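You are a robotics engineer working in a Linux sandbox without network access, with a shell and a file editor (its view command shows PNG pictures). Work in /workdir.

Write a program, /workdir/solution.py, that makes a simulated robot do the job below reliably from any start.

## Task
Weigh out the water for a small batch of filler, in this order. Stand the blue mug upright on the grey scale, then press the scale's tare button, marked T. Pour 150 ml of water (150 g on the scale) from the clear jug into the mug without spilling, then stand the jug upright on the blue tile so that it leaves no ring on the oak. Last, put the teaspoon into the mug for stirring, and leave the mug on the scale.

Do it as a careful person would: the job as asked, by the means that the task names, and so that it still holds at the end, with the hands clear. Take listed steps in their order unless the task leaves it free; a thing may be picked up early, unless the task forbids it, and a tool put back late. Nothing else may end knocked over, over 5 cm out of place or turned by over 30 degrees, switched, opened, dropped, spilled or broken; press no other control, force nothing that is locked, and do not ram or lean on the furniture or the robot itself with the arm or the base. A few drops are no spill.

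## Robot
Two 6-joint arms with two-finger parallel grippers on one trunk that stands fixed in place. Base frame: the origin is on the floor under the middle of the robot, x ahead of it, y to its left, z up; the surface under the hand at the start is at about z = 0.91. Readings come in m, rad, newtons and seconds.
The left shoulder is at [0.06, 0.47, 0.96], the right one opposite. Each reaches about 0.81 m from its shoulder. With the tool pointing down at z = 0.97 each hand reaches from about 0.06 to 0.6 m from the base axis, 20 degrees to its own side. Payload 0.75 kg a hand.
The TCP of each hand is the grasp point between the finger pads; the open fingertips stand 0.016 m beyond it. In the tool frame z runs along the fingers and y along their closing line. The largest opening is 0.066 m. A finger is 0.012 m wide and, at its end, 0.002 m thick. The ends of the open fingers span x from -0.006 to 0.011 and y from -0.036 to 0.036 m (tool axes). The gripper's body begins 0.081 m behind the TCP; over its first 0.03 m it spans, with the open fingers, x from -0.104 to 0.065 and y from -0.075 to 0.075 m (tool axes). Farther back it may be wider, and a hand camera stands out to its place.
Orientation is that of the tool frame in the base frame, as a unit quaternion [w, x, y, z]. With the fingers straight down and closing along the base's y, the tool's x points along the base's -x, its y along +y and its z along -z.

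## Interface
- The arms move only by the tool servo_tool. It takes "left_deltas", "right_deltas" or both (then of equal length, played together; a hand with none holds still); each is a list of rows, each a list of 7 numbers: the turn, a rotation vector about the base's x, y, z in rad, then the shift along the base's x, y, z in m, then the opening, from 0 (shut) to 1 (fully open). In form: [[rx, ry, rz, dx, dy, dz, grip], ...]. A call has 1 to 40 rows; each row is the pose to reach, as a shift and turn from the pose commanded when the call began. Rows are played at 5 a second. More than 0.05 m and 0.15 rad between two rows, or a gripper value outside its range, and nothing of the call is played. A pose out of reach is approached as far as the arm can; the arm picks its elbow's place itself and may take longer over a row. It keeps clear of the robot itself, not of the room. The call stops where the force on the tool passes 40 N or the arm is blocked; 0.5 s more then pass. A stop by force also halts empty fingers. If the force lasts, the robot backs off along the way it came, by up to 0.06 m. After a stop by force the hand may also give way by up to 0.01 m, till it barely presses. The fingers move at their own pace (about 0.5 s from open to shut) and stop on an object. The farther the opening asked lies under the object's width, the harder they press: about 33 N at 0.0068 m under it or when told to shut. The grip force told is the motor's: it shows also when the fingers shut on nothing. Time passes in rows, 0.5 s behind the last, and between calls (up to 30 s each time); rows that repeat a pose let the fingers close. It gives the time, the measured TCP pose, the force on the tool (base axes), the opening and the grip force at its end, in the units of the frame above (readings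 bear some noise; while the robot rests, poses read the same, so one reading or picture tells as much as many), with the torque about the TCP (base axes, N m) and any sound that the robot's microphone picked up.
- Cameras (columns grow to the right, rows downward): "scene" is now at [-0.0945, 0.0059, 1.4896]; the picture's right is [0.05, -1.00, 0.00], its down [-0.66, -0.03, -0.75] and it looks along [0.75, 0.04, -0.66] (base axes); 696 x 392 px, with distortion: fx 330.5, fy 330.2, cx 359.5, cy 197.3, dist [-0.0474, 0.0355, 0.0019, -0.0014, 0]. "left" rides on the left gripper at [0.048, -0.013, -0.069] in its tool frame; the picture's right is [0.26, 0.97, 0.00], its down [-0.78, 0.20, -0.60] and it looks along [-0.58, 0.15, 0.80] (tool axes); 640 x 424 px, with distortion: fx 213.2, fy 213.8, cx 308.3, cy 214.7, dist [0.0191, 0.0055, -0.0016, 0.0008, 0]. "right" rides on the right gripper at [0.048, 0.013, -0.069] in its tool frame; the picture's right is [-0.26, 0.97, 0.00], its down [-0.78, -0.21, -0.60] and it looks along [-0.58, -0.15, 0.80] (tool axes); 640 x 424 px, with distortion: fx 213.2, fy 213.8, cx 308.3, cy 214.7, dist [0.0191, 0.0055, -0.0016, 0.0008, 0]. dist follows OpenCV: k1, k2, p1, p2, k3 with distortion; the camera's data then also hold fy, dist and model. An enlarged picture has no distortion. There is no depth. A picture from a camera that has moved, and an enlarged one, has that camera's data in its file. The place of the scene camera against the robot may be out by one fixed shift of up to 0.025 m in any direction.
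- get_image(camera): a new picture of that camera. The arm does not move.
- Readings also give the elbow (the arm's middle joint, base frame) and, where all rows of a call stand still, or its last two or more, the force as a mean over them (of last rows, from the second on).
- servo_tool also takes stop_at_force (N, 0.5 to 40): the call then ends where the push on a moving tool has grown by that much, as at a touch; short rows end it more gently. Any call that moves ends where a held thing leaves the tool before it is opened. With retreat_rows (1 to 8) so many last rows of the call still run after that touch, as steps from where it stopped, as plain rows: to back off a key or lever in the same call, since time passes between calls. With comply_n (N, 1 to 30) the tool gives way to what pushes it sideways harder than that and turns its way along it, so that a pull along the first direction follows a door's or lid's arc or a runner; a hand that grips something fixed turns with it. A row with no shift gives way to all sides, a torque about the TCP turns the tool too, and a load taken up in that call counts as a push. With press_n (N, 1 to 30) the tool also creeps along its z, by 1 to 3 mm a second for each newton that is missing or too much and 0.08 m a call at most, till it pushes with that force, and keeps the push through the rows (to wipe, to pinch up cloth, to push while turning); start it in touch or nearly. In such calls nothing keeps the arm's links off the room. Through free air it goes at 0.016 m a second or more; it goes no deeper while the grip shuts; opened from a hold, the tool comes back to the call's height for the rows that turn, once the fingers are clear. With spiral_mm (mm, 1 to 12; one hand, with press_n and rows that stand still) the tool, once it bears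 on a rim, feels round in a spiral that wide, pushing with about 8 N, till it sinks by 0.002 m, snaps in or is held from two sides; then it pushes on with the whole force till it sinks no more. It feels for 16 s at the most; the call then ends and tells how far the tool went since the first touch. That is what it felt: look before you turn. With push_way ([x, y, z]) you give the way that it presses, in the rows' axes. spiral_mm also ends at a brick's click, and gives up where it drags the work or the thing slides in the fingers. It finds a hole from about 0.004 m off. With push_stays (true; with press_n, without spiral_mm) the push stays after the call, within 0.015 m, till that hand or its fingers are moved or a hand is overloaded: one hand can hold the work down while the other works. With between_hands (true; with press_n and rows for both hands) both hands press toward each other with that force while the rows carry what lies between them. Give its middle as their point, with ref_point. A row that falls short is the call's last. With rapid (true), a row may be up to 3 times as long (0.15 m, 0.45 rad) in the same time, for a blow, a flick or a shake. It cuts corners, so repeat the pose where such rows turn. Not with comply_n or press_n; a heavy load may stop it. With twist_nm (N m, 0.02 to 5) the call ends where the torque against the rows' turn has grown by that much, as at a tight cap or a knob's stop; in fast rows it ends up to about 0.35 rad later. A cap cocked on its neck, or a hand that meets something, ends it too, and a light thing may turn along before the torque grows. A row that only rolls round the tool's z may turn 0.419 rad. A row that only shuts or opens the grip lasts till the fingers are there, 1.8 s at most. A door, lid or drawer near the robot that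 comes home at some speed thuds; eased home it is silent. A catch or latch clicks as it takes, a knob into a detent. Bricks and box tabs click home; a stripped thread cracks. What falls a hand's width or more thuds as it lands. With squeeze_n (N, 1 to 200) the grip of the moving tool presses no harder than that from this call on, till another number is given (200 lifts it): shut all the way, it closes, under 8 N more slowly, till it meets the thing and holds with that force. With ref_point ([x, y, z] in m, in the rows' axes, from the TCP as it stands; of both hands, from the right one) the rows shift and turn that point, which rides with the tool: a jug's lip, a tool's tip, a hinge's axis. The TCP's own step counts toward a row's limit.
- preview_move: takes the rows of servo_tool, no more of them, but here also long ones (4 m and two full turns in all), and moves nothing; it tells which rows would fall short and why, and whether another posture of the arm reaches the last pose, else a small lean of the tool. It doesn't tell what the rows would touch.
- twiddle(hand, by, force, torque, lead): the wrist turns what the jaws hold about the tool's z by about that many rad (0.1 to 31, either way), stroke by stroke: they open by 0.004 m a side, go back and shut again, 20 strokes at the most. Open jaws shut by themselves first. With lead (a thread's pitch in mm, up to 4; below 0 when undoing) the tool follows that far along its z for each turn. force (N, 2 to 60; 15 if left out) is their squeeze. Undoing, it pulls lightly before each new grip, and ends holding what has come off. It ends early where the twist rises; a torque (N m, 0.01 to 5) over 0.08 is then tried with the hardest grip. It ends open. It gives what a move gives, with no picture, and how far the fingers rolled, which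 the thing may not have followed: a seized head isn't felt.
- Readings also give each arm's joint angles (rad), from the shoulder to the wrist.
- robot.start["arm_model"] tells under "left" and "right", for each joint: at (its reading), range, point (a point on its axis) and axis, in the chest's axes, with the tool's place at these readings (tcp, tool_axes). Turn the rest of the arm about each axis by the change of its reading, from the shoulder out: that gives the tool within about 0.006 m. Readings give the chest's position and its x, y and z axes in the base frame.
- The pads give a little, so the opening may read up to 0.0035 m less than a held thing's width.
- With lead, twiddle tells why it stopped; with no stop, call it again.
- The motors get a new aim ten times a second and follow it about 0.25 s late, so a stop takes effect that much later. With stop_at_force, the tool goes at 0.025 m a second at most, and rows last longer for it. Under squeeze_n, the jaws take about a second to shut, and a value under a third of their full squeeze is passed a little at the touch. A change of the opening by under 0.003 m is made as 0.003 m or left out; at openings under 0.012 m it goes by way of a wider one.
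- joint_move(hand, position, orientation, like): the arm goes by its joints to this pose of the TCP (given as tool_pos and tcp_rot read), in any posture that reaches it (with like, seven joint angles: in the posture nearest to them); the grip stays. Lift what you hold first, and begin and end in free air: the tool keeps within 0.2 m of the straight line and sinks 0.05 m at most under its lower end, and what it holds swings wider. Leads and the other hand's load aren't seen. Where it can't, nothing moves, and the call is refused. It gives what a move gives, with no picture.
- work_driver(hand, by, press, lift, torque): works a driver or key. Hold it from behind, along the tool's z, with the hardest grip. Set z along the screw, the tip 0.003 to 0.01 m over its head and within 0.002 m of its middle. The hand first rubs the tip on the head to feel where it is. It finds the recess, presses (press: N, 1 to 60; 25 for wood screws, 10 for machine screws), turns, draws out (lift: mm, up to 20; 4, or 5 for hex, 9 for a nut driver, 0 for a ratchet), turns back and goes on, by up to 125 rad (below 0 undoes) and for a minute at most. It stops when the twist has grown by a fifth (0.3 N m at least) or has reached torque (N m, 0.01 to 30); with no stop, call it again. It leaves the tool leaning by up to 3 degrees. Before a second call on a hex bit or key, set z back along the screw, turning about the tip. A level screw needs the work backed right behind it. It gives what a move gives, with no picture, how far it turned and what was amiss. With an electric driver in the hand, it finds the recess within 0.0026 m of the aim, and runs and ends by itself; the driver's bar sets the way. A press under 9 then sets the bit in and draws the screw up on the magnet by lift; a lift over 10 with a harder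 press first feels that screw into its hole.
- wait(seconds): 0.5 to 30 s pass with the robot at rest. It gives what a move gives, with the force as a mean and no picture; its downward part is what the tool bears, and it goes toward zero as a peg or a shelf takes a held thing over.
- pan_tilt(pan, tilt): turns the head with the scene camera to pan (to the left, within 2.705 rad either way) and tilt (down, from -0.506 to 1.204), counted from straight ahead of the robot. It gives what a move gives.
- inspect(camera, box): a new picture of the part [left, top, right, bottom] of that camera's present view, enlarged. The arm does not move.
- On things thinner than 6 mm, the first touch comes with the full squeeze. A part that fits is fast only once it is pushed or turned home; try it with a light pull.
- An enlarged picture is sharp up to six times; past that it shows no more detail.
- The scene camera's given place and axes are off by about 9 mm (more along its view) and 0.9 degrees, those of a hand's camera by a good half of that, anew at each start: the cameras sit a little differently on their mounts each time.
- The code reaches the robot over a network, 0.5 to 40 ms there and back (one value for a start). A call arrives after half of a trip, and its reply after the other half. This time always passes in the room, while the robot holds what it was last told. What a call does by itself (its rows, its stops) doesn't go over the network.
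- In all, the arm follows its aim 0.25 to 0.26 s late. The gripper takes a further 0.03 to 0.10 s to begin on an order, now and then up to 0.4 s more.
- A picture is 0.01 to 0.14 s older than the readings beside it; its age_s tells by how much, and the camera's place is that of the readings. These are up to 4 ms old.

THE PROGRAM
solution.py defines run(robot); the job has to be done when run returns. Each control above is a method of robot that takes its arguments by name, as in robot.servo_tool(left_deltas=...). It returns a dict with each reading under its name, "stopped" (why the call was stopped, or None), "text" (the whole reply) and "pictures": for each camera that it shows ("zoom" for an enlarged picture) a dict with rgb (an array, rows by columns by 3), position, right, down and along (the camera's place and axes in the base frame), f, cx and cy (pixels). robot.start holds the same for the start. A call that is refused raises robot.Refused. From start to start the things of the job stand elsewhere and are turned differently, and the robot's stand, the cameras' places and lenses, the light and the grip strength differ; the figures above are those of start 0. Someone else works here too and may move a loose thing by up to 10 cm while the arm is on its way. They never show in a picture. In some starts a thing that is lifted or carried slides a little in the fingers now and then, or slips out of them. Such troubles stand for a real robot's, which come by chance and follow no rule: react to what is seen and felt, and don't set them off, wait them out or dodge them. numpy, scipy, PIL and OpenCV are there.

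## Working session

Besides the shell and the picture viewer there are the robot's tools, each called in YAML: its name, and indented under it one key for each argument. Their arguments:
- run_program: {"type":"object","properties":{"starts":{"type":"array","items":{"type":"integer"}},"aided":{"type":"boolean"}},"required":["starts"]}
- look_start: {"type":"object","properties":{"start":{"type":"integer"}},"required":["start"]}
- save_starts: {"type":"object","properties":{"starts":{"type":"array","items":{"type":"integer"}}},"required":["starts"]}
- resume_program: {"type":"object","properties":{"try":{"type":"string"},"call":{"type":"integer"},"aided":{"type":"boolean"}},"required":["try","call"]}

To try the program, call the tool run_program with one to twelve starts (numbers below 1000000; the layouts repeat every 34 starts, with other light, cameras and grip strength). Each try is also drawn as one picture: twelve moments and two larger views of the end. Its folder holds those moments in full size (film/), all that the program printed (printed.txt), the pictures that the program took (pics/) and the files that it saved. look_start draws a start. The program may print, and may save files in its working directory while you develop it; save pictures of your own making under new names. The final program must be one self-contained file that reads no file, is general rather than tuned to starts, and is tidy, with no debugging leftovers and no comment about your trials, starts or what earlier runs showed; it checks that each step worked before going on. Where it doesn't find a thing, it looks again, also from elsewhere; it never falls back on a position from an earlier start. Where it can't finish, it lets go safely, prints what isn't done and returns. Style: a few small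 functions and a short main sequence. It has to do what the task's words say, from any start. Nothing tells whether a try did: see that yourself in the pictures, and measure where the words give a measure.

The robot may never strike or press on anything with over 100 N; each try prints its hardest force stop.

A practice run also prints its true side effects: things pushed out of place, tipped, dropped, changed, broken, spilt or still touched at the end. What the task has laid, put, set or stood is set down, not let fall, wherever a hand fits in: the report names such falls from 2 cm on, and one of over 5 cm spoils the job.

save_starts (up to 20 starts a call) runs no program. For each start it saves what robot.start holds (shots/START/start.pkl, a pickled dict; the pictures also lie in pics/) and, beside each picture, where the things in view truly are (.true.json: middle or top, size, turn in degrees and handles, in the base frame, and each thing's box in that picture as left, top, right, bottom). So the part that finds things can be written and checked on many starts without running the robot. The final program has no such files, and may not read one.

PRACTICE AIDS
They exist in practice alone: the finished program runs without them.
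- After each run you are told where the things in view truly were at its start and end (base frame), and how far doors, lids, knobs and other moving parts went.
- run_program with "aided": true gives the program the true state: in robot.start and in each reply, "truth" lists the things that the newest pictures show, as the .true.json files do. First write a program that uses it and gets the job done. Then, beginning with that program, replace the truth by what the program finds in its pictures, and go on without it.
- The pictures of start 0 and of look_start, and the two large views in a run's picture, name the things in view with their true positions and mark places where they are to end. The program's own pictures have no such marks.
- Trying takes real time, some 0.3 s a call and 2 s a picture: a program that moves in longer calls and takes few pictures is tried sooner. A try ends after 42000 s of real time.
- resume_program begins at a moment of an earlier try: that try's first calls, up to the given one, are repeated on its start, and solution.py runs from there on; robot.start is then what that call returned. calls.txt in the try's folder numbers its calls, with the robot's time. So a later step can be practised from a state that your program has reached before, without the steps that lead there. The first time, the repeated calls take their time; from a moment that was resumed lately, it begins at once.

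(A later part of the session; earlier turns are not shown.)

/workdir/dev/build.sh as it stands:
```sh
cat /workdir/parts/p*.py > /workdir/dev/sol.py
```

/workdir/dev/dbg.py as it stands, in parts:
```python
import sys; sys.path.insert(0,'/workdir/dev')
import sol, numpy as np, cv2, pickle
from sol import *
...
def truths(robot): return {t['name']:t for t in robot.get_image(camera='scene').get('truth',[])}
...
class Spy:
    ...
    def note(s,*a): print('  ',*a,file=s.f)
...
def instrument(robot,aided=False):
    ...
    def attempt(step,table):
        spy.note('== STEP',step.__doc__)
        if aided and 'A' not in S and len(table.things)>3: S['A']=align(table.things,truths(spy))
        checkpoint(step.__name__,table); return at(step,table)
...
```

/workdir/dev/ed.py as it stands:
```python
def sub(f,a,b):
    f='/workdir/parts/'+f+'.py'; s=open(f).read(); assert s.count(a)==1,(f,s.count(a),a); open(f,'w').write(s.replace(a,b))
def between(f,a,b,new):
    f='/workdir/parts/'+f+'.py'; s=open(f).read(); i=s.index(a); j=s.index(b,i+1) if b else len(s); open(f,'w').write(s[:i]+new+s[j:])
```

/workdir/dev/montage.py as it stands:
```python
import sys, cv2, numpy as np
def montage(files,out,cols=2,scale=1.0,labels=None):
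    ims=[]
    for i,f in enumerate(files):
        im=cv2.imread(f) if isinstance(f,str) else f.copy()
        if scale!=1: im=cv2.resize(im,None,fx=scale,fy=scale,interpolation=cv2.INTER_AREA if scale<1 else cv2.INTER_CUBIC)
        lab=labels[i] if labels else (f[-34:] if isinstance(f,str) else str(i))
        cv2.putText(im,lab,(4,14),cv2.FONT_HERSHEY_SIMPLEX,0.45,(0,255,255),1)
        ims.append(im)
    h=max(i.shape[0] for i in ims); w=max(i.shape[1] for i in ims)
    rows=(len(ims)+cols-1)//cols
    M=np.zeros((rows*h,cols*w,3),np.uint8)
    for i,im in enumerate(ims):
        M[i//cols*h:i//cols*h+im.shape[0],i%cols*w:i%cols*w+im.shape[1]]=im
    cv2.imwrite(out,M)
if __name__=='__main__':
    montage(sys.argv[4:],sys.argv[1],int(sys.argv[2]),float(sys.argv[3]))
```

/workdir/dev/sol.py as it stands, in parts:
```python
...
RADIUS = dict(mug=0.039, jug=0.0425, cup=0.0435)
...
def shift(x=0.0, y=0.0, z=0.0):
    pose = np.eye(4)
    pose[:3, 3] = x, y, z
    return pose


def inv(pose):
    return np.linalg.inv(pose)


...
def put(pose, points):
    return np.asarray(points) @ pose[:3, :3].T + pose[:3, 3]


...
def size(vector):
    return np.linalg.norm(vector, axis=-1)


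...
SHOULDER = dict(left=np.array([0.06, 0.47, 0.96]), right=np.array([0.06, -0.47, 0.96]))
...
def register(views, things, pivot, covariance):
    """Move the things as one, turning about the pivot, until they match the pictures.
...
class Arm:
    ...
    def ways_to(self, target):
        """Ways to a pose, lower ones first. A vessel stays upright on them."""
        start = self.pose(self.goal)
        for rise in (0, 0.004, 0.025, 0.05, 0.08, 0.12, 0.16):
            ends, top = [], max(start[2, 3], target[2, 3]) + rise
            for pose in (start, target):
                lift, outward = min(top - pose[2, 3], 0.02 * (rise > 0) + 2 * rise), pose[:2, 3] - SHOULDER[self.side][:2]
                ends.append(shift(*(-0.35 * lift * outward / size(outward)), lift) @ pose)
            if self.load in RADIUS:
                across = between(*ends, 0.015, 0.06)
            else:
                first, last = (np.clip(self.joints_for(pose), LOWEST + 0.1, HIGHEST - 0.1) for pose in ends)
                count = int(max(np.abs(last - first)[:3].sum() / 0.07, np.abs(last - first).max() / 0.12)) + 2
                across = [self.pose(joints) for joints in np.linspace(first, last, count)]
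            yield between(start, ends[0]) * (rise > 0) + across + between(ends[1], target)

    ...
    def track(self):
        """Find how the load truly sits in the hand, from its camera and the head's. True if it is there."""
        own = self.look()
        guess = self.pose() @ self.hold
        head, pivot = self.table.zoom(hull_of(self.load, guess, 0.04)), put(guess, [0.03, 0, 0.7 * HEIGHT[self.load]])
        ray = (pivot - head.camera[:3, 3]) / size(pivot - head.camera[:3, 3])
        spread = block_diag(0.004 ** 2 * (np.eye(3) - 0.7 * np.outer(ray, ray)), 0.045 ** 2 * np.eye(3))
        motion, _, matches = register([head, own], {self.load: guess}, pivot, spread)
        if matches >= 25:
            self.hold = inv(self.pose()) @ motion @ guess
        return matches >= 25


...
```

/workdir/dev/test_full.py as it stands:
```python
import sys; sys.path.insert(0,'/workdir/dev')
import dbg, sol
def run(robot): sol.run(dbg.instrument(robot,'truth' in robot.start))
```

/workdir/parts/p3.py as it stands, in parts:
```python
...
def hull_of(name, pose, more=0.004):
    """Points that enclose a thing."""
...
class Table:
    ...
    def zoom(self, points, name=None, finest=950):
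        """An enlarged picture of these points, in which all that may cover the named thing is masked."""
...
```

View /workdir/runs/022_start10/film.png

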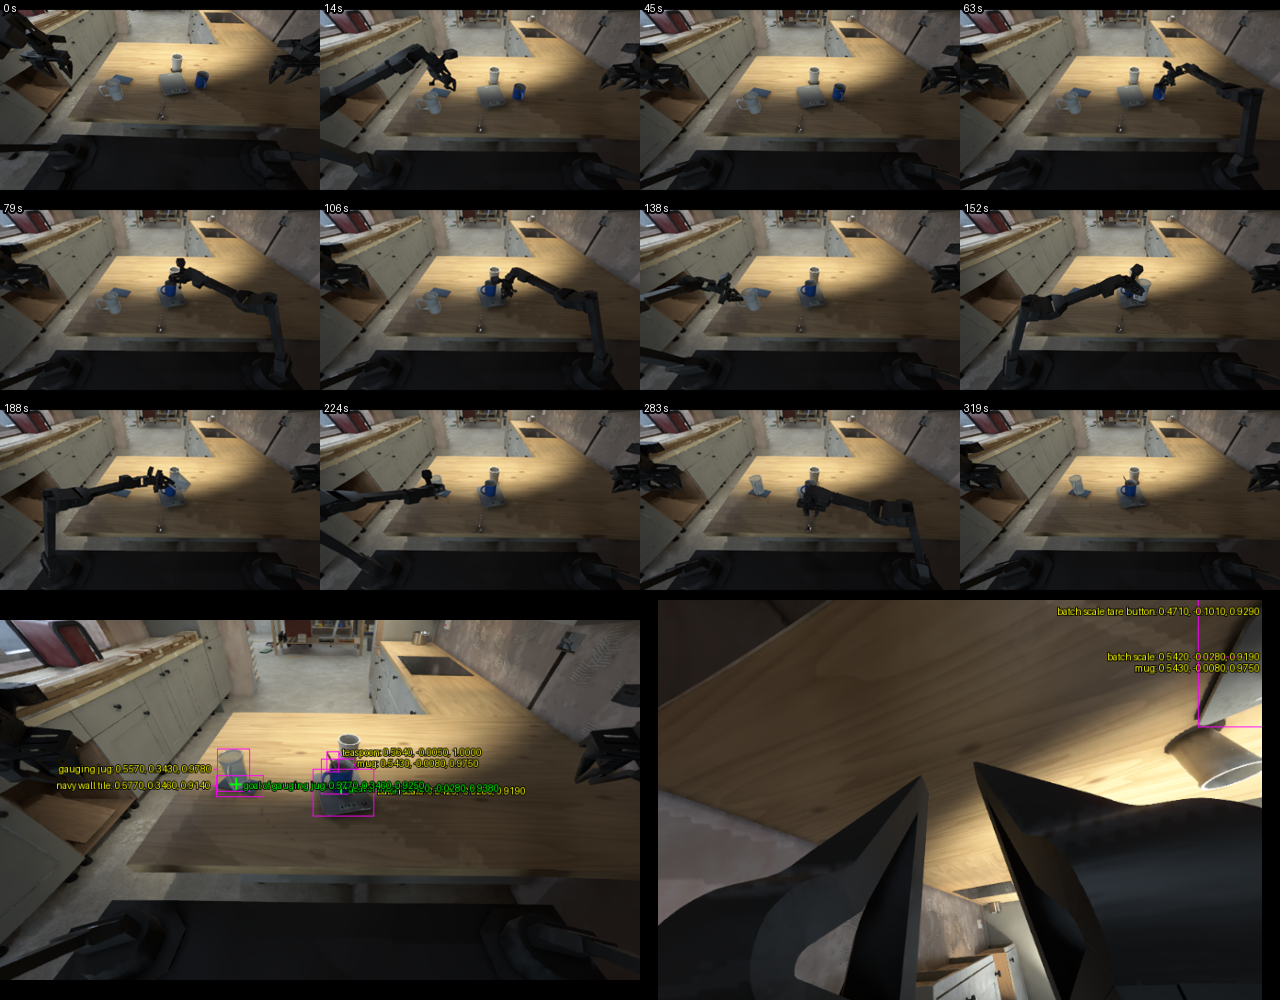

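```bash
cd /workdir; ls runs/022_start3/pics | grep png | awk -F_ '$1>395' | head -30 | tr '\n' ' '; ls runs/022_start3/film
```

```text
398_zoom.png 399_zoom.png 400_zoom.png 401_zoom.png 402_zoom.png 403_zoom.png 404_zoom.png 405_zoom.png 406_zoom.png 409_zoom.png 410_zoom.png 411_zoom.png 412_zoom.png 413_zoom.png 414_zoom.png 415_zoom.png 416_zoom.png 417_zoom.png 420_zoom.png 421_zoom.png 422_zoom.png 423_zoom.png 424_zoom.png 425_zoom.png 426_zoom.png 427_zoom.png 428_zoom.png 431_zoom.png 432_zoom.png 433_zoom.png 00_0s.png
01_26s.png
02_44s.png
03_64s.png
04_88s.png
05_115s.png
06_139s.png
07_170s.png
08_208s.png
09_256s.png
10_300s.png
11_345s.png
```

```bash
cd /workdir; awk '/STEP put the tea/{f=1} f' runs/022_start10/log.txt | cut -c1-200 | head -130
```

```text
   == STEP put the teaspoon into the mug
   CHECKPOINT add_spoon 255
   >> weigh
256 inspect scene
   -- read_display 0.95 149
257 inspect scene
   -- match mug 0.55
   -- update mug True (579 -35 928 y118 t0)
258 inspect scene
   -- match spoon 0.88
   -- update spoon True (332 32 910 y175 t0)
   >> take spoon
259 servo_tool t240.6 l n40 p[ 408.1  162.5 1094.5] F[-18.6  17.3 -14.6] w30.1
260 servo_tool t243.5 l n12 p[ 337.8   34.  1025.7] F[-17.   27.5 -12.2] w30.1
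261 servo_tool t244.2 l n1 p[ 337.8   31.1 1021. ] F[ 20.1 -30.6  10.5] w30.1
262 servo_tool t245.0 l n1 p[ 336.9   32.5 1032.5] F[ 14.  -22.8   6.3] w30.1
263 inspect scene
264 get_image left
   -- register  n30 [ -0.3   1.7   1.3  -8.8   8.  -18.9]
   -- match spoon 0.89
   -- match spoon 0.78
265 servo_tool t247.6 l n8 p[335.9  34.7 960.8] F[ 15.  -23.4   4.4] w30.1
266 servo_tool t248.3 l n1 p[336.2  34.  966. ] F[-8.  12.9 -8.8] w30.1
267 servo_tool t249.0 l n1 p[337.   33.8 967.6] F[-11.2  17.6  -6.2] w30.1
268 servo_tool t249.7 l n1 p[337.3  33.8 967.2] F[-11.8  16.5  -3.2] w30.1
269 servo_tool t250.5 l n1 p[339.1  33.8 960.7] F[ 1.7 -2.2  7.4] w30.1
270 servo_tool t251.2 l n1 p[338.4  34.  959.1] F[ 3.5 -3.4  5.7] w30.1
271 inspect scene
272 get_image left
   -- register  n0 [ 3.2  9.7 -7.9 -4.3 -4.1 -4.4]
   -- match spoon 0.05
   -- match spoon 0.07
   >> recover
   >> release
273 servo_tool t252.3 l n1 p[338.3  34.1 958.9] F[ 2.2 -2.7  2.8] w30.1
274 servo_tool t254.4 l n8 p[ 339.3   32.4 1033.1] F[-16.   27.7 -12.8] w30.1
275 servo_tool t263.1 l n40 p[ 348.8  467.7 1192.2] F[12.6 -1.5 12.8] w30.1
276 servo_tool t266.0 l n12 p[ 266.6  527.5 1191.3] F[ 9.3  0.1 13.1] w30.1
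277 servo_tool t267.2 r n3 p[ 271.2 -511.8 1197.7] F[ 2.9 -2.9  7.2] w0.0
278 inspect scene
   -- match scale 0.75
   -- update scale True (565 -39 910 y-77 t0)
279 inspect scene
   -- match tile 0.89
   -- update tile True (605 337 910 y72 t0)
280 inspect scene
   -- match cup 0.81
   -- update cup True (751 -70 910 y175 t0)
281 inspect scene
   -- match spoon 0.0
   -- update spoon False (332 32 910 y175 t0)
282 inspect scene
283 inspect scene
   -- search spoon (333 -28 910 y165 t0)
284 inspect scene
   -- match mug 0.52
   -- update mug True (579 -35 928 y118 t0)
285 inspect scene
   -- match jug 0.59
   -- update jug True (609 340 918 y-169 t0)
   >> weigh
286 inspect scene
   -- read_display 0.95 149
287 inspect scene
   -- match mug 0.53
   -- update mug True (579 -35 928 y118 t0)
288 inspect scene
   -- match spoon 0.6
   -- update spoon True (333 -28 910 y165 t0)
   >> take spoon
289 servo_tool t277.4 r n40 p[ 390.9 -127.4 1094. ] F[-13.  -16.5  -9.9] w30.1
290 servo_tool t279.9 r n10 p[ 324.3  -22.  1036.5] F[ -9.9 -22.3  -8.3] w30.1
291 inspect scene
292 get_image right
   -- register  n102 [ 2.1 -1.8 -5.5 -4.3 -1.2  2. ]
   -- match spoon 0.75
   -- match spoon 0.81
293 servo_tool t282.8 r n8 p[339.5 -25.5 955.8] F[ 4.7 10.9  4.6] w30.1
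294 servo_tool t283.5 r n1 p[340.3 -25.8 955.8] F[10.8 20.9  2.3] w30.1
295 servo_tool t284.2 r n1 p[341.1 -26.3 962.6] F[12.7 23.9  3.6] w30.1
296 inspect scene
297 get_image right
   -- register  n91 [-3.5  0.2  1.8 10.4 -8.6  5.5]
   -- match spoon 0.65
   -- match spoon 0.91
298 servo_tool t286.4 r n4 p[342.3 -28.  946.8] F[ 7.6 12.6  4.3] w30.1
299 servo_tool t287.1 r n1 p[339.4 -25.6 946.7] F[ -5.9 -13.1  -3.5] w30.1
300 servo_tool t287.8 r n1 p[340.5 -25.3 948.4] F[-4.3 -9.3 -2.3] w30.1
301 servo_tool t288.5 r n1 p[340.6 -25.8 946.1] F[ -9.2 -19.9  -4.5] w30.1
302 servo_tool t289.2 r n1 p[339.6 -27.  942. ] F[1.  3.7 6.3] w30.1
303 servo_tool t290.0 r n1 p[340.5 -27.3 941.8] F[-11.  -20.6  -4.9] w30.1
304 servo_tool t290.7 r n1 p[340.6 -28.7 931.6] F[-2.1 -3.9  2.1] w30.1
305 servo_tool t291.4 r n1 p[341.  -28.7 928.8] F[1.5 2.7 6.4] w30.1
306 servo_tool t292.1 r n1 p[341.3 -28.2 928.6] F[ 2.9  7.3 13.7] w29.0
   -- descend [ 0.7 -2.2 -0.7 -9.2  1.  -3.1]
307 inspect scene
308 get_image right
   -- register  n79 [ 3.1 -1.  -0.2  7.2 -0.3  8.4]
   -- match spoon 0.59
   -- match spoon 0.81
309 servo_tool t294.1 r n1 p[340.  -28.8 928.8] F[0.4 3.7 2.5] w6.6
310 servo_tool t295.2 r n3 p[340.2 -29.  944. ] F[-1.6 -3.1 -8.2] w6.6
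311 servo_tool t295.9 r n1 p[340.7 -26.7 947.2] F[ 4.7 11.3 -4. ] w6.6
312 servo_tool t296.6 r n1 p[342.4 -29.1 950.2] F[12.4 22.9  2.3] w6.6
313 get_image right
   -- register  n0 [0. 0. 0. 0. 0. 0.]
314 inspect scene
   -- register ['spoon'] n36 [ -0.5  -4.7  -1.2  13.3 114.3  -0.4]
315 get_image scene
   -- track True (334 -33 927 y165 t6) ERR [-3.  -1.3 -5. ] yaw 167 tilt 10
316 servo_tool t302.8 r n24 p[ 550.4  -20.7 1166.2] F[1.8 2.2 5.4] w6.6
317 servo_tool t303.5 r n1 p[ 549.9  -15.4 1156.2] F[1.6 1.  5.3] w6.6
318 inspect scene
319 get_image right
   -- register  n0 [0. 0. 0. 0. 0. 0.]
   -- match mug 0.58
   -- match mug None
320 get_image right
   -- register  n0 [0. 0. 0. 0. 0. 0.]
321 inspect scene
   -- register ['spoon'] n25 [  6.6   2.4  -4.   36.3 121.6  89. ]
322 get_image scene
   -- track True (602 -26 1115 y-164 t71) ERR [ 9.6  2.3 -4.2] yaw -136 tilt 85
323 servo_tool t305.8 r n4 p[ 534.8  -13.1 1160.4] F[3.  0.1 5. ] w6.6
324 servo_tool t309.1 r n14 p[ 534.   -11.4 1051. ] F[1.9 2.1 5.8] w6.6
   >> release
325 servo_tool t309.8 r n1 p[ 533.9  -11.4 1050.9] F[-3.5 -3.2 -0.7] w23.8
326 servo_tool t311.9 r n8 p[ 483.2  -31.2 1091. ] F[10.7 14.2 -4. ] w23.8
327 servo_tool t319.3 r n34 p[ 276.1 -511.3 1198.3] F[ 3.1  1.2 -6.3] w23.8
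   >> weigh
```

```bash
cd /workdir; ls runs/022_start3/pics | grep png | awk -F_ '$1>355 && $1<397' | tr '\n' ' '; python dev/montage.py dev/m1.png 2 0.95 $(ls runs/022_start3/pics/*_right.png | tail -2) runs/022_start3/pics/38[01]_zoom.png 2>/dev/null
```

```text
357_zoom.png 358_right.png 362_zoom.png 363_right.png 369_zoom.png 370_right.png 375_right.png 376_zoom.png 377_scene.png 385_zoom.png 386_zoom.png 387_zoom.png 388_zoom.png 389_zoom.png 390_zoom.png 391_zoom.png 392_zoom.png 393_zoom.png 394_zoom.png 395_zoom.png 
```

```bash
cd /workdir/runs/022_start3/pics; python ../../../dev/montage.py /workdir/dev/m1.png 2 0.95 363_right.png 370_right.png 375_right.png 376_zoom.png
```

```text
(no output)
```

View /workdir/dev/m1.png

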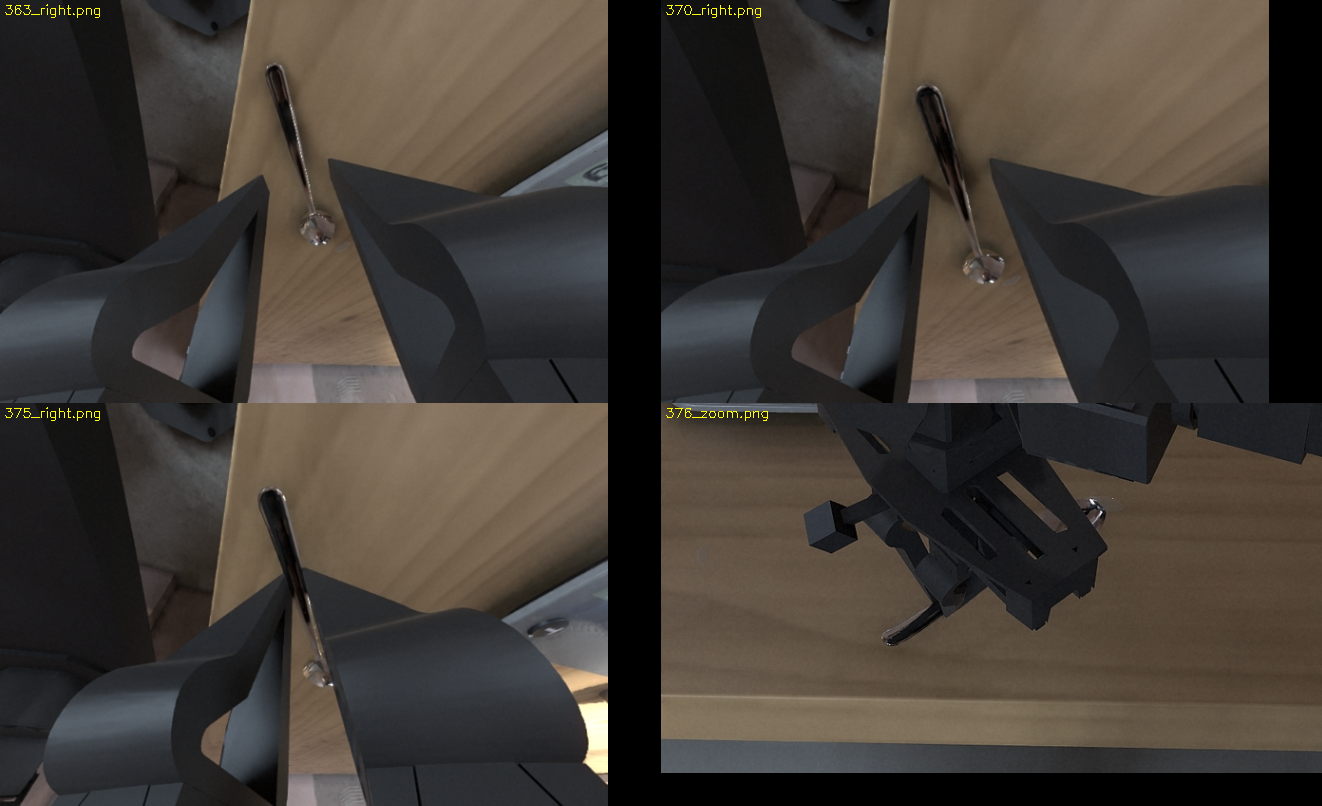

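```bash
cd /workdir; cat > solution.py <<'E'
import sys; sys.path.insert(0,'/workdir/dev')
import dbg, sol, numpy as np
from sol import *
def run(robot):
    def show(r):
        t=dbg.truths(robot).get('teaspoon')
        print('%.1f'%r['time'],1000*np.array(r['right_tool_pos']),'w %.1f f %.1f'%(1000*r['right_grip_width'],r['right_grip_force']),r.get('stopped'),t and (1000*(np.array(t['centre'])-r['right_tool_pos']),t['yaw'],t['tilt']))
        return r['right_grip_width']>0.001
    show(robot.start)
    show(robot.wait(seconds=10))
    for k in range(4):
        if not show(robot.servo_tool(right_deltas=[[0,0,0,.02*min(i+1,7-i),0,0,0] for i in range(8)])): return
    for k in range(5):
        if not show(robot.servo_tool(right_deltas=[[0,0,0,.005*min(i+1,11-i),0,.02*min(i+1,11-i),0] for i in range(12)])): return
E
```

```text
(no output)
```

resume_program:
  try: "022_start3"
  call: 347
  aided: true

```text
start 3: the program ran to its end; ended at 328 s after 5 calls; force stops 0; side effects: none; picture: runs/023_start3/film.png
truly, at the start (base frame, m): mug middle [0.486, -0.212, 0.957], turned -142.0 degrees; batch scale middle [0.58, 0.006, 0.919], turned -90.0 degrees; batch scale tare button middle [0.494, -0.049, 0.929], slid to -0.0 (shut 0.0, open 0.002); gauging jug middle [0.425, 0.194, 0.97], turned -123.0 degrees; navy wall tile middle [0.682, 0.252, 0.914], turned -96.0 degrees; teaspoon middle [0.344, -0.086, 0.917], turned -54.0 degrees
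truly, at the end (base frame, m): mug middle [0.566, -0.02, 0.975], turned -134.0 degrees; batch scale middle [0.58, 0.006, 0.919], turned -90.0 degrees; batch scale tare button middle [0.494, -0.049, 0.929], slid to -0.0 (shut 0.0, open 0.002); gauging jug middle [0.656, 0.269, 0.978], turned 133.0 degrees; navy wall tile middle [0.682, 0.252, 0.914], turned -96.0 degrees; teaspoon middle [0.398, -0.067, 0.917], turned -51.0 degrees; filler powder pot middle [0.78, -0.094, 0.965], turned 90.0 degrees
truly, parts that move: batch scale tare button slides from 0 (shut) to 2 (open) mm: -0 at the start, -0 to 2 on the way, -0 at the end
315.6 [328.3 -67.7 949.1] w 6.8 f 28.7 None (array([ 17.7, -18.3, -10.1]), -54.0, 1)
326.1 [329.4 -66.9 953.5] w 6.8 f 29.0 None (array([ 16.6, -19.1, -10.5]), -55.0, 1)
328.3 [383.6 -66.4 952.5] w 0.0 f 22.9 stopped in row 6 (right hand): the held thing left the tool; the commanded pose is now the measured one (array([ 14.4,  -0.6, -35.5]), -51.0, 18)
```

```bash
cd /workdir; for s in 10 0 3; do echo "--- $s"; grep -E "track|register \['|>> (take|set_down|trickle|turn)|descend|STOP" runs/022_start$s/log.txt | grep -v "\['" | cut -c1-150; done
```

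```text
--- 10
   >> take mug
   -- track True (558 -228 919 y-177 t4) ERR [-7.1 -0.5  7.2] yaw -179 tilt 3
   >> set_down scale
   -- track True (577 -45 943 y116 t2) ERR [-3.5 -0.5  4.9] yaw 116 tilt 0
   -- descend [  0.9   1.5   4.    5.4 -12.2   3.5]
   -- descend [-0.7 -1.  -4.  10.   6.5 -0.9]
   >> take jug
   -- track True (432 321 935 y104 t2) ERR [ 0.1  3.7 -0.2] yaw 106 tilt 1
   -- track True (497 -96 955 y134 t10) ERR [-3.   0.7  0.4] yaw 137 tilt 8
   -- track True (498 -119 1000 y136 t31) ERR [-1.6 -0.5 -1. ] yaw 139 tilt 31
   >> trickle
   >> set_down tile
   -- track True (602 346 941 y-170 t3) ERR [-2.4  0.9  2.8] yaw -165 tilt 4
   -- descend [ 0.   1.7  2.3  2.2 -9.9  0.6]
   -- descend [ -0.5   0.5  -0.3  -5.6 -19.1   2.6]
   >> take spoon
   >> take spoon
   -- descend [ 0.7 -2.2 -0.7 -9.2  1.  -3.1]
   -- track True (334 -33 927 y165 t6) ERR [-3.  -1.3 -5. ] yaw 167 tilt 10
   -- track True (602 -26 1115 y-164 t71) ERR [ 9.6  2.3 -4.2] yaw -136 tilt 85
--- 0
   >> take mug
   -- track True (481 -314 930 y164 t6) ERR [ 1.  -3.4 -0.5] yaw 164 tilt 5
   >> set_down scale
   -- track True (537 -48 947 y162 t1) ERR [-0.6  0.1  0.8] yaw 161 tilt 2
   -- descend [-0.4  0.4  2.1  3.2 -5.   1.1]
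   -- descend [ -0.2  -2.3  -1.6 -12.4  -7.6   1.2]
   >> take jug
   -- track True (417 185 931 y-172 t3) ERR [-0.8 -0.7  0.1] yaw -171 tilt 1
   -- track True (458 -123 964 y132 t0) ERR [-2.8  0.3  0.9] yaw 134 tilt 3
   -- track True (456 -130 998 y139 t30) ERR [ 2.  -1.3 -1.6] yaw 136 tilt 31
   >> trickle
   -- track True (441 -143 1029 y131 t59) ERR [-0.1 -0.3 -1.1] yaw 130 tilt 60
   >> trickle
   >> set_down tile
   -- track True (640 227 935 y145 t3) ERR [ 6.7  2.2 -1.4] yaw 145 tilt 2
   -- descend [ -1.1   1.2  -2.6  -9.  -15.4   3.7]
   >> take spoon
   -- descend [ 1.   1.  -0.8 12.9 -3.5  1.6]
   -- track True (330 -26 930 y155 t2) ERR [ 0.6 -2.2  0.2] yaw 155 tilt 1
   -- track True (554 -45 1122 y-152 t78) ERR [ 0.1 -2.6  0.9] yaw -152 tilt 78
--- 3
   >> take mug
   -- track True (487 -227 934 y-143 t1) ERR [ 0.1 -2.7  0.7] yaw -141 tilt 0
   >> set_down scale
   -- track True (574 -37 948 y-137 t1) ERR [-0.4 -1.3  0.8] yaw -135 tilt 2
   -- descend [ -0.5   1.4   0.7  10.4 -19.2   7.7]
   -- descend [-0.3 -0.1 -0.8  4.  -1.5 -2.4]
   >> turn_handle jug
   >> take jug
   -- track True (439 195 932 y-119 t2) ERR [-0.3  1.3  0.6] yaw -118 tilt 2
   >> set_down
   -- track True (435 192 927 y172 t1) ERR [ 1.9  1.5 -1.5] yaw 173 tilt 2
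   -- descend [ 1.3  0.  -3.  -7.6 -9.4  8.4]
   >> take jug
   -- track True (431 191 932 y170 t3) ERR [-0.7 -0.2 -0.7] yaw 174 tilt 1
   -- track True (649 36 962 y136 t2) ERR [2.  0.3 0.4] yaw 139 tilt 3
   -- track True (653 50 1003 y136 t31) ERR [ 0.6 -0.4  3.2] yaw 137 tilt 31
   >> trickle
   -- track True (668 65 1021 y138 t60) ERR [-0.1 -1.4 -1.2] yaw 137 tilt 60
   >> trickle
   >> set_down tile
   -- track True (682 220 934 y134 t3) ERR [1.6 1.5 1.1] yaw 136 tilt 2
   -- descend [ 0.3  0.4  1.2 -7.4 -6.4  3.3]
   -- descend [ -0.3   1.8   2.9  -0.3 -13.1   8.1]
   -- descend [ -1.    1.8   5.3  -3.4 -10.4  -5.1]
   >> take spoon
   -- descend [ 1.3 -0.1 -1.1  4.  -1.6 -1.2]
   -- track False (333 -107 932 y-56 t0) ERR [-1.8 -1.8 -1.3] yaw -54 tilt 1
351 servo_tool t318.6 r n23 p[ 317.3  -80.4 1021.6] F[2.6 3.  1.2] w0.0 STOP stopped in row 6 (right hand): the held thing left the tool; the commande
```

```bash
cd /workdir; cat > /tmp/e.py <<'E'
import sys; sys.path.insert(0,'dev')
from ed import *
between('p5','''        """Ways to a pose, lower ones first.''',"            if self.load in RADIUS:",'''        """Ways to a pose, lower ones first. A vessel stays upright on them; the spoon rises away from the edge."""
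        start = self.pose(self.goal)
        for slope, rise in product((0.8, 0) if self.load == 'spoon' else [0], (0, 0.004, 0.025, 0.05, 0.08, 0.12, 0.16)):
            ends, top = [], max(start[2, 3], target[2, 3]) + rise
            for pose in (start, target):
                lift = min(top - pose[2, 3], 0.02 * (rise > 0) + 2 * rise)
                aside = target[:2, 3] - pose[:2, 3] if slope else SHOULDER[self.side][:2] - pose[:2, 3]
                ends.append(shift(*((slope or 0.35) * lift * aside / (size(aside) + 1e-9)), lift) @ pose)
''')
between('p5',"        guess = self.pose() @ self.hold\n","        motion, _, matches = register([head, own]","""        pose, guess = self.pose(), self.pose() @ self.hold
        head, pivot = self.table.zoom(hull_of(self.load, guess, 0.04)), put(pose, [0, 0, 0.005])
        ray = (pivot - head.camera[:3, 3]) / size(pivot - head.camera[:3, 3])
        spread = block_diag(0.004 ** 2 * (np.eye(3) - 0.7 * np.outer(ray, ray)),
                            0.045 ** 2 * (np.eye(3) + 4 * np.outer(pose[:3, 1], pose[:3, 1])))
""")
sub('p5',"self.hold = inv(self.pose()) @ motion @ guess","self.hold = inv(pose) @ motion @ guess")
E
python /tmp/e.py; sh dev/build.sh; python - <<'E'
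s=open('/workdir/dev/dbg.py').read()
s=s.replace("spy.note('== STEP',step.__doc__)","spy.note('== STEP',step.__doc__,'wall %.0f cpu %.0f'%(time.time()-T0,time.process_time()))").replace("import sol, numpy as np, cv2, pickle","import sol, numpy as np, cv2, pickle, time\nT0=time.time()")
open('/workdir/dev/dbg.py','w').write(s)
E
cp dev/test_full.py solution.py
```

```text
(no output)
```

run_program:
  starts: [3,1,2,4,5,6,7,8]
  aided: true

```text
start 3: the program ran to its end; ended at 337 s after 366 calls; force stops 0; side effects: none; picture: runs/024_start3/film.png
truly, at the start (base frame, m): mug middle [0.486, -0.212, 0.957], turned -142.0 degrees; batch scale middle [0.58, 0.006, 0.919], turned -90.0 degrees; batch scale tare button middle [0.494, -0.049, 0.929], slid to -0.0 (shut 0.0, open 0.002); gauging jug middle [0.425, 0.194, 0.97], turned -123.0 degrees; navy wall tile middle [0.682, 0.252, 0.914], turned -96.0 degrees; teaspoon middle [0.344, -0.086, 0.917], turned -54.0 degrees
truly, at the end (base frame, m): mug middle [0.565, -0.022, 0.975], turned -134.0 degrees; batch scale middle [0.58, 0.006, 0.919], turned -90.0 degrees; batch scale tare button middle [0.494, -0.049, 0.929], slid to -0.0 (shut 0.0, open 0.002); gauging jug middle [0.664, 0.263, 0.978], turned 134.0 degrees; navy wall tile middle [0.682, 0.252, 0.914], turned -96.0 degrees; teaspoon middle [0.599, -0.002, 1.0], turned -144.0 degrees
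truly, parts that move: batch scale tare button slides from 0 (shut) to 2 (open) mm: -0 at the start, -0 to 2 on the way, -0 at the end
Done, with 151 g of water in the mug.

start 1: the program ran to its end; ended at 397 s after 349 calls; force stops 23, the hardest at 40 N; side effects: none; picture: runs/024_start1/film.png
truly, at the start (base frame, m): mug middle [0.743, -0.348, 0.957], turned -58.0 degrees; batch scale middle [0.65, -0.108, 0.919], turned -82.0 degrees; batch scale tare button middle [0.573, -0.175, 0.929], slid to -0.0 (shut 0.0, open 0.002); gauging jug middle [0.474, 0.128, 0.97], turned 154.0 degrees; navy wall tile middle [0.739, 0.156, 0.914], turned -83.0 degrees; teaspoon middle [0.442, -0.229, 0.917], turned -125.0 degrees
truly, at the end (base frame, m): mug middle [0.631, -0.094, 0.975], turned -112.0 degrees; batch scale middle [0.65, -0.108, 0.919], turned -82.0 degrees; batch scale tare button middle [0.573, -0.175, 0.929], slid to -0.0 (shut 0.0, open 0.002); gauging jug middle [0.483, 0.12, 0.97], turned 170.0 degrees; navy wall tile middle [0.739, 0.156, 0.914], turned -83.0 degrees; teaspoon middle [0.442, -0.229, 0.917], turned -125.0 degrees
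truly, parts that move: batch scale tare button slides from 0 (shut) to 2 (open) mm: -0 at the start, -0 to 2 on the way, -0 at the end
Trying to pour the water: the left arm was stopped in row 2 (left hand): the force on the tool passed its limit at 40 N (the readings are from after the stop); the commanded pose is now the measured one.
Trying to pour the water: the left arm was stopped in row 5 (left hand): the force on the tool passed its limit at 40 N (the readings are from after the stop); the commanded pose is now the measured one.
Trying to pour the water: the left arm was stopped in row 4 (left hand): the force on the tool passed its limit at 40 N (the readings are from after the stop); the commanded pose is now the measured one.
Trying to pour the water: the left arm was stopped in row 3 (left hand): the force on the tool passed its limit at 40 N (the readings are from after the stop); the commanded pose is now the measured one.
Trying to pour the water: the left arm was stopped in row 3 (left hand): the force on the tool passed its limit at 40 N (the readings are from after the stop); the commanded pose is now the measured one.
Not done: pour the water; stand the jug on the tile; put the teaspoon into the mug

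start 2: the program ran to its end; ended at 343 s after 336 calls; force stops 0; side effects: none; picture: runs/024_start2/film.png
truly, at the start (base frame, m): mug middle [0.417, -0.119, 0.957], turned 1.0 degrees; batch scale middle [0.541, 0.096, 0.919], turned -172.0 degrees; batch scale tare button middle [0.474, 0.173, 0.929], slid to -0.0 (shut 0.0, open 0.002); gauging jug middle [0.413, 0.383, 0.97], turned 120.0 degrees; navy wall tile middle [0.629, 0.314, 0.914], turned -140.0 degrees; teaspoon middle [0.284, 0.074, 0.917], turned -68.0 degrees
truly, at the end (base frame, m): mug middle [0.509, 0.026, 0.975], turned -111.0 degrees; batch scale middle [0.541, 0.096, 0.919], turned -172.0 degrees; batch scale tare button middle [0.474, 0.173, 0.929], slid to -0.0 (shut 0.0, open 0.002); gauging jug middle [0.611, 0.316, 0.978], turned 166.0 degrees; navy wall tile middle [0.629, 0.314, 0.914], turned -140.0 degrees; teaspoon middle [0.527, 0.024, 0.999], turned 109.0 degrees
truly, parts that move: batch scale tare button slides from 0 (shut) to 2 (open) mm: -0 at the start, -0 to 2 on the way, -0 at the end
Trying to stand the mug on the scale: the mug is no longer where it was.
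Done, with 147 g of water in the mug.

start 4: the program ran to its end; ended at 366 s after 374 calls; force stops 0; side effects: none; picture: runs/024_start4/film.png
truly, at the start (base frame, m): mug middle [0.605, -0.237, 0.957], turned 90.0 degrees; batch scale middle [0.647, -0.011, 0.919], turned -6.0 degrees; gauging jug middle [0.513, 0.315, 0.97], turned 152.0 degrees; navy wall tile middle [0.719, 0.349, 0.914], turned -38.0 degrees; teaspoon middle [0.448, 0.069, 0.917], turned -69.0 degrees
truly, at the end (base frame, m): mug middle [0.594, -0.021, 0.975], turned -170.0 degrees; batch scale middle [0.647, -0.011, 0.919], turned -6.0 degrees; batch scale tare button middle [0.692, -0.103, 0.929], slid to -0.0 (shut 0.0, open 0.002); gauging jug middle [0.512, 0.327, 0.97], turned 128.0 degrees; navy wall tile middle [0.719, 0.349, 0.914], turned -38.0 degrees; teaspoon middle [0.448, 0.069, 0.917], turned -69.0 degrees
truly, parts that move: batch scale tare button slides from 0 (shut) to 2 (open) mm: -0 at the start, -0 to 2 on the way, -0 at the end
Trying to pour the water: there is no way to take the jug.
Trying to pour the water: there is no way to take the jug.
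Trying to pour the water: there is no way to take the jug.
Trying to pour the water: there is no way to take the jug.
Trying to pour the water: there is no way to take the jug.
Not done: pour the water; stand the jug on the tile; put the teaspoon into the mug

start 5: the program ran to its end; ended at 364 s after 366 calls; force stops 0; side effects: none; picture: runs/024_start5/film.png
truly, at the start (base frame, m): mug middle [0.39, -0.19, 0.957], turned -171.0 degrees; batch scale middle [0.58, 0.011, 0.919], turned -90.0 degrees; batch scale tare button middle [0.494, -0.044, 0.929], slid to -0.0 (shut 0.0, open 0.002); gauging jug middle [0.534, 0.182, 0.97], turned -129.0 degrees; navy wall tile middle [0.66, 0.335, 0.914], turned -172.0 degrees; teaspoon middle [0.364, -0.053, 0.917], turned 51.0 degrees
truly, at the end (base frame, m): mug middle [0.559, -0.03, 0.975], turned -133.0 degrees; batch scale middle [0.58, 0.011, 0.919], turned -90.0 degrees; batch scale tare button middle [0.494, -0.044, 0.929], slid to -0.0 (shut 0.0, open 0.002); gauging jug middle [0.644, 0.335, 0.978], turned 161.0 degrees; navy wall tile middle [0.66, 0.335, 0.914], turned -172.0 degrees; teaspoon middle [0.588, 0.001, 1.0], turned -128.0 degrees
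truly, parts that move: batch scale tare button slides from 0 (shut) to 2 (open) mm: -0 at the start, -0 to 2 on the way, -0 at the end
Trying to put the teaspoon into the mug: the spoon is no longer where it was.
Done, with 147 g of water in the mug.

start 6: the program ran to its end; ended at 414 s after 396 calls; force stops 0; side effects: none; picture: runs/024_start6/film.png
truly, at the start (base frame, m): mug middle [0.309, -0.169, 0.957], turned 173.0 degrees; batch scale middle [0.455, 0.1, 0.919], turned -90.0 degrees; batch scale tare button middle [0.369, 0.045, 0.929], slid to -0.0 (shut 0.0, open 0.002); gauging jug middle [0.3, 0.328, 0.97], turned -46.0 degrees; navy wall tile middle [0.543, 0.265, 0.914], turned -170.0 degrees; teaspoon middle [0.3, 0.103, 0.917], turned 76.0 degrees
truly, at the end (base frame, m): mug middle [0.464, 0.105, 0.975], turned 91.0 degrees; batch scale middle [0.455, 0.1, 0.919], turned -90.0 degrees; batch scale tare button middle [0.369, 0.045, 0.929], slid to -0.0 (shut 0.0, open 0.002); gauging jug middle [0.529, 0.283, 0.978], turned 124.0 degrees; navy wall tile middle [0.543, 0.265, 0.914], turned -170.0 degrees; teaspoon middle [0.484, 0.083, 0.998], turned 170.0 degrees
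truly, parts that move: batch scale tare button slides from 0 (shut) to 2 (open) mm: -0 at the start, -0 to 2 on the way, -0 at the end
Trying to stand the mug on the scale: the handle of the mug points elsewhere.
Trying to stand the mug on the scale: the handle of the mug points elsewhere.
Done, with 147 g of water in the mug.

start 7: the program ran to its end; ended at 270 s after 296 calls; force stops 0; side effects: none; picture: runs/024_start7/film.png
truly, at the start (base frame, m): mug middle [0.484, -0.277, 0.957], turned -44.0 degrees; batch scale middle [0.537, -0.001, 0.919], turned -89.0 degrees; batch scale tare button middle [0.452, -0.058, 0.929], slid to -0.0 (shut 0.0, open 0.002); gauging jug middle [0.372, 0.188, 0.97], turned 155.0 degrees; navy wall tile middle [0.603, 0.272, 0.914], turned 38.0 degrees; teaspoon middle [0.335, 0.042, 0.917], turned 97.0 degrees
truly, at the end (base frame, m): mug middle [0.554, -0.013, 0.975], turned -28.0 degrees; batch scale middle [0.537, -0.001, 0.919], turned -89.0 degrees; batch scale tare button middle [0.452, -0.058, 0.929], slid to -0.0 (shut 0.0, open 0.002); gauging jug middle [0.588, 0.278, 0.978], turned 146.0 degrees; navy wall tile middle [0.603, 0.272, 0.914], turned 38.0 degrees; teaspoon middle [0.552, 0.016, 1.0], turned -131.0 degrees
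truly, parts that move: batch scale tare button slides from 0 (shut) to 2 (open) mm: -0 at the start, -0 to 2 on the way, -0 at the end
Done, with 149 g of water in the mug.

start 8: the program ran to its end; ended at 231 s after 201 calls; force stops 28, the hardest at 47 N; side effects: none; picture: runs/024_start8/film.png
truly, at the start (base frame, m): mug middle [0.496, -0.168, 0.957], turned 86.0 degrees; batch scale middle [0.63, 0.006, 0.919], turned -90.0 degrees; batch scale tare button middle [0.544, -0.049, 0.929], slid to -0.0 (shut 0.0, open 0.002); gauging jug middle [0.462, 0.188, 0.97], turned 52.0 degrees; navy wall tile middle [0.673, 0.277, 0.914], turned -18.0 degrees; teaspoon middle [0.39, -0.03, 0.917], turned 78.0 degrees
truly, at the end (base frame, m): mug middle [0.429, -0.175, 0.957], turned -166.0 degrees; batch scale middle [0.63, 0.006, 0.919], turned -90.0 degrees; batch scale tare button middle [0.544, -0.049, 0.929], slid to -0.0 (shut 0.0, open 0.002); gauging jug middle [0.462, 0.188, 0.97], turned 52.0 degrees; navy wall tile middle [0.673, 0.277, 0.914], turned -18.0 degrees; teaspoon middle [0.39, -0.03, 0.917], turned 78.0 degrees
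truly, parts that move: batch scale tare button slides from 0 (shut) to 2 (open) mm: -0 at the start, -0 to -0 on the way, -0 at the end
Trying to stand the mug on the scale: the right arm was stopped in row 2 (right hand): the force on the tool passed its limit at 40 N (the readings are from after the stop); the commanded pose is now the measured one.
Trying to stand the mug on the scale: the right arm was stopped in row 2 (right hand): the force on the tool passed its limit at 40 N (the readings are from after the stop); the commanded pose is now the measured one.
Trying to stand the mug on the scale: the right arm was stopped in row 2 (right hand): the force on the tool passed its limit at 40 N (the readings are from after the stop); the commanded pose is now the measured one.
Trying to stand the mug on the scale: the right arm was stopped in row 3 (right hand): the force on the tool passed its limit at 40 N (the readings are from after the stop); the commanded pose is now the measured one.
Trying to stand the mug on the scale: the right arm was stopped in row 2 (right hand): the force on the tool passed its limit at 41 N (the readings are from after the stop); the commanded pose is now the measured one.
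Trying to Put back what is held, but for a wet jug, clear the hands away and map the table anew.: the right arm was stopped in row 2 (right hand): the force on the tool passed its limit at 40 N (the readings are from after the stop); the commanded pose is now the measured one.
Trying to Put back what is held, but for a wet jug, clear the hands away and map the table anew.: the right arm was stopped in row 3 (right hand): the force on the tool passed its limit at 40 N (the readings are from after the stop); the commanded pose is now the measured one.
Trying to Put back what is held, but for a wet jug, clear the hands away and map the table anew.: the right arm was stopped in row 2 (right hand): the force on the tool passed its limit at 40 N (the readings are from after the stop); the commanded pose is now the measured one.
Trying to Put back what is held, but for a wet jug, clear the hands away and map the table anew.: the right arm was stopped in row 2 (right hand): the force on the tool passed its limit at 40 N (the readings are from after the stop); the commanded pose is now the measured one.
Not done: stand the mug on the scale; tare the scale; pour the water; stand the jug on the tile; put the teaspoon into the mug
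```

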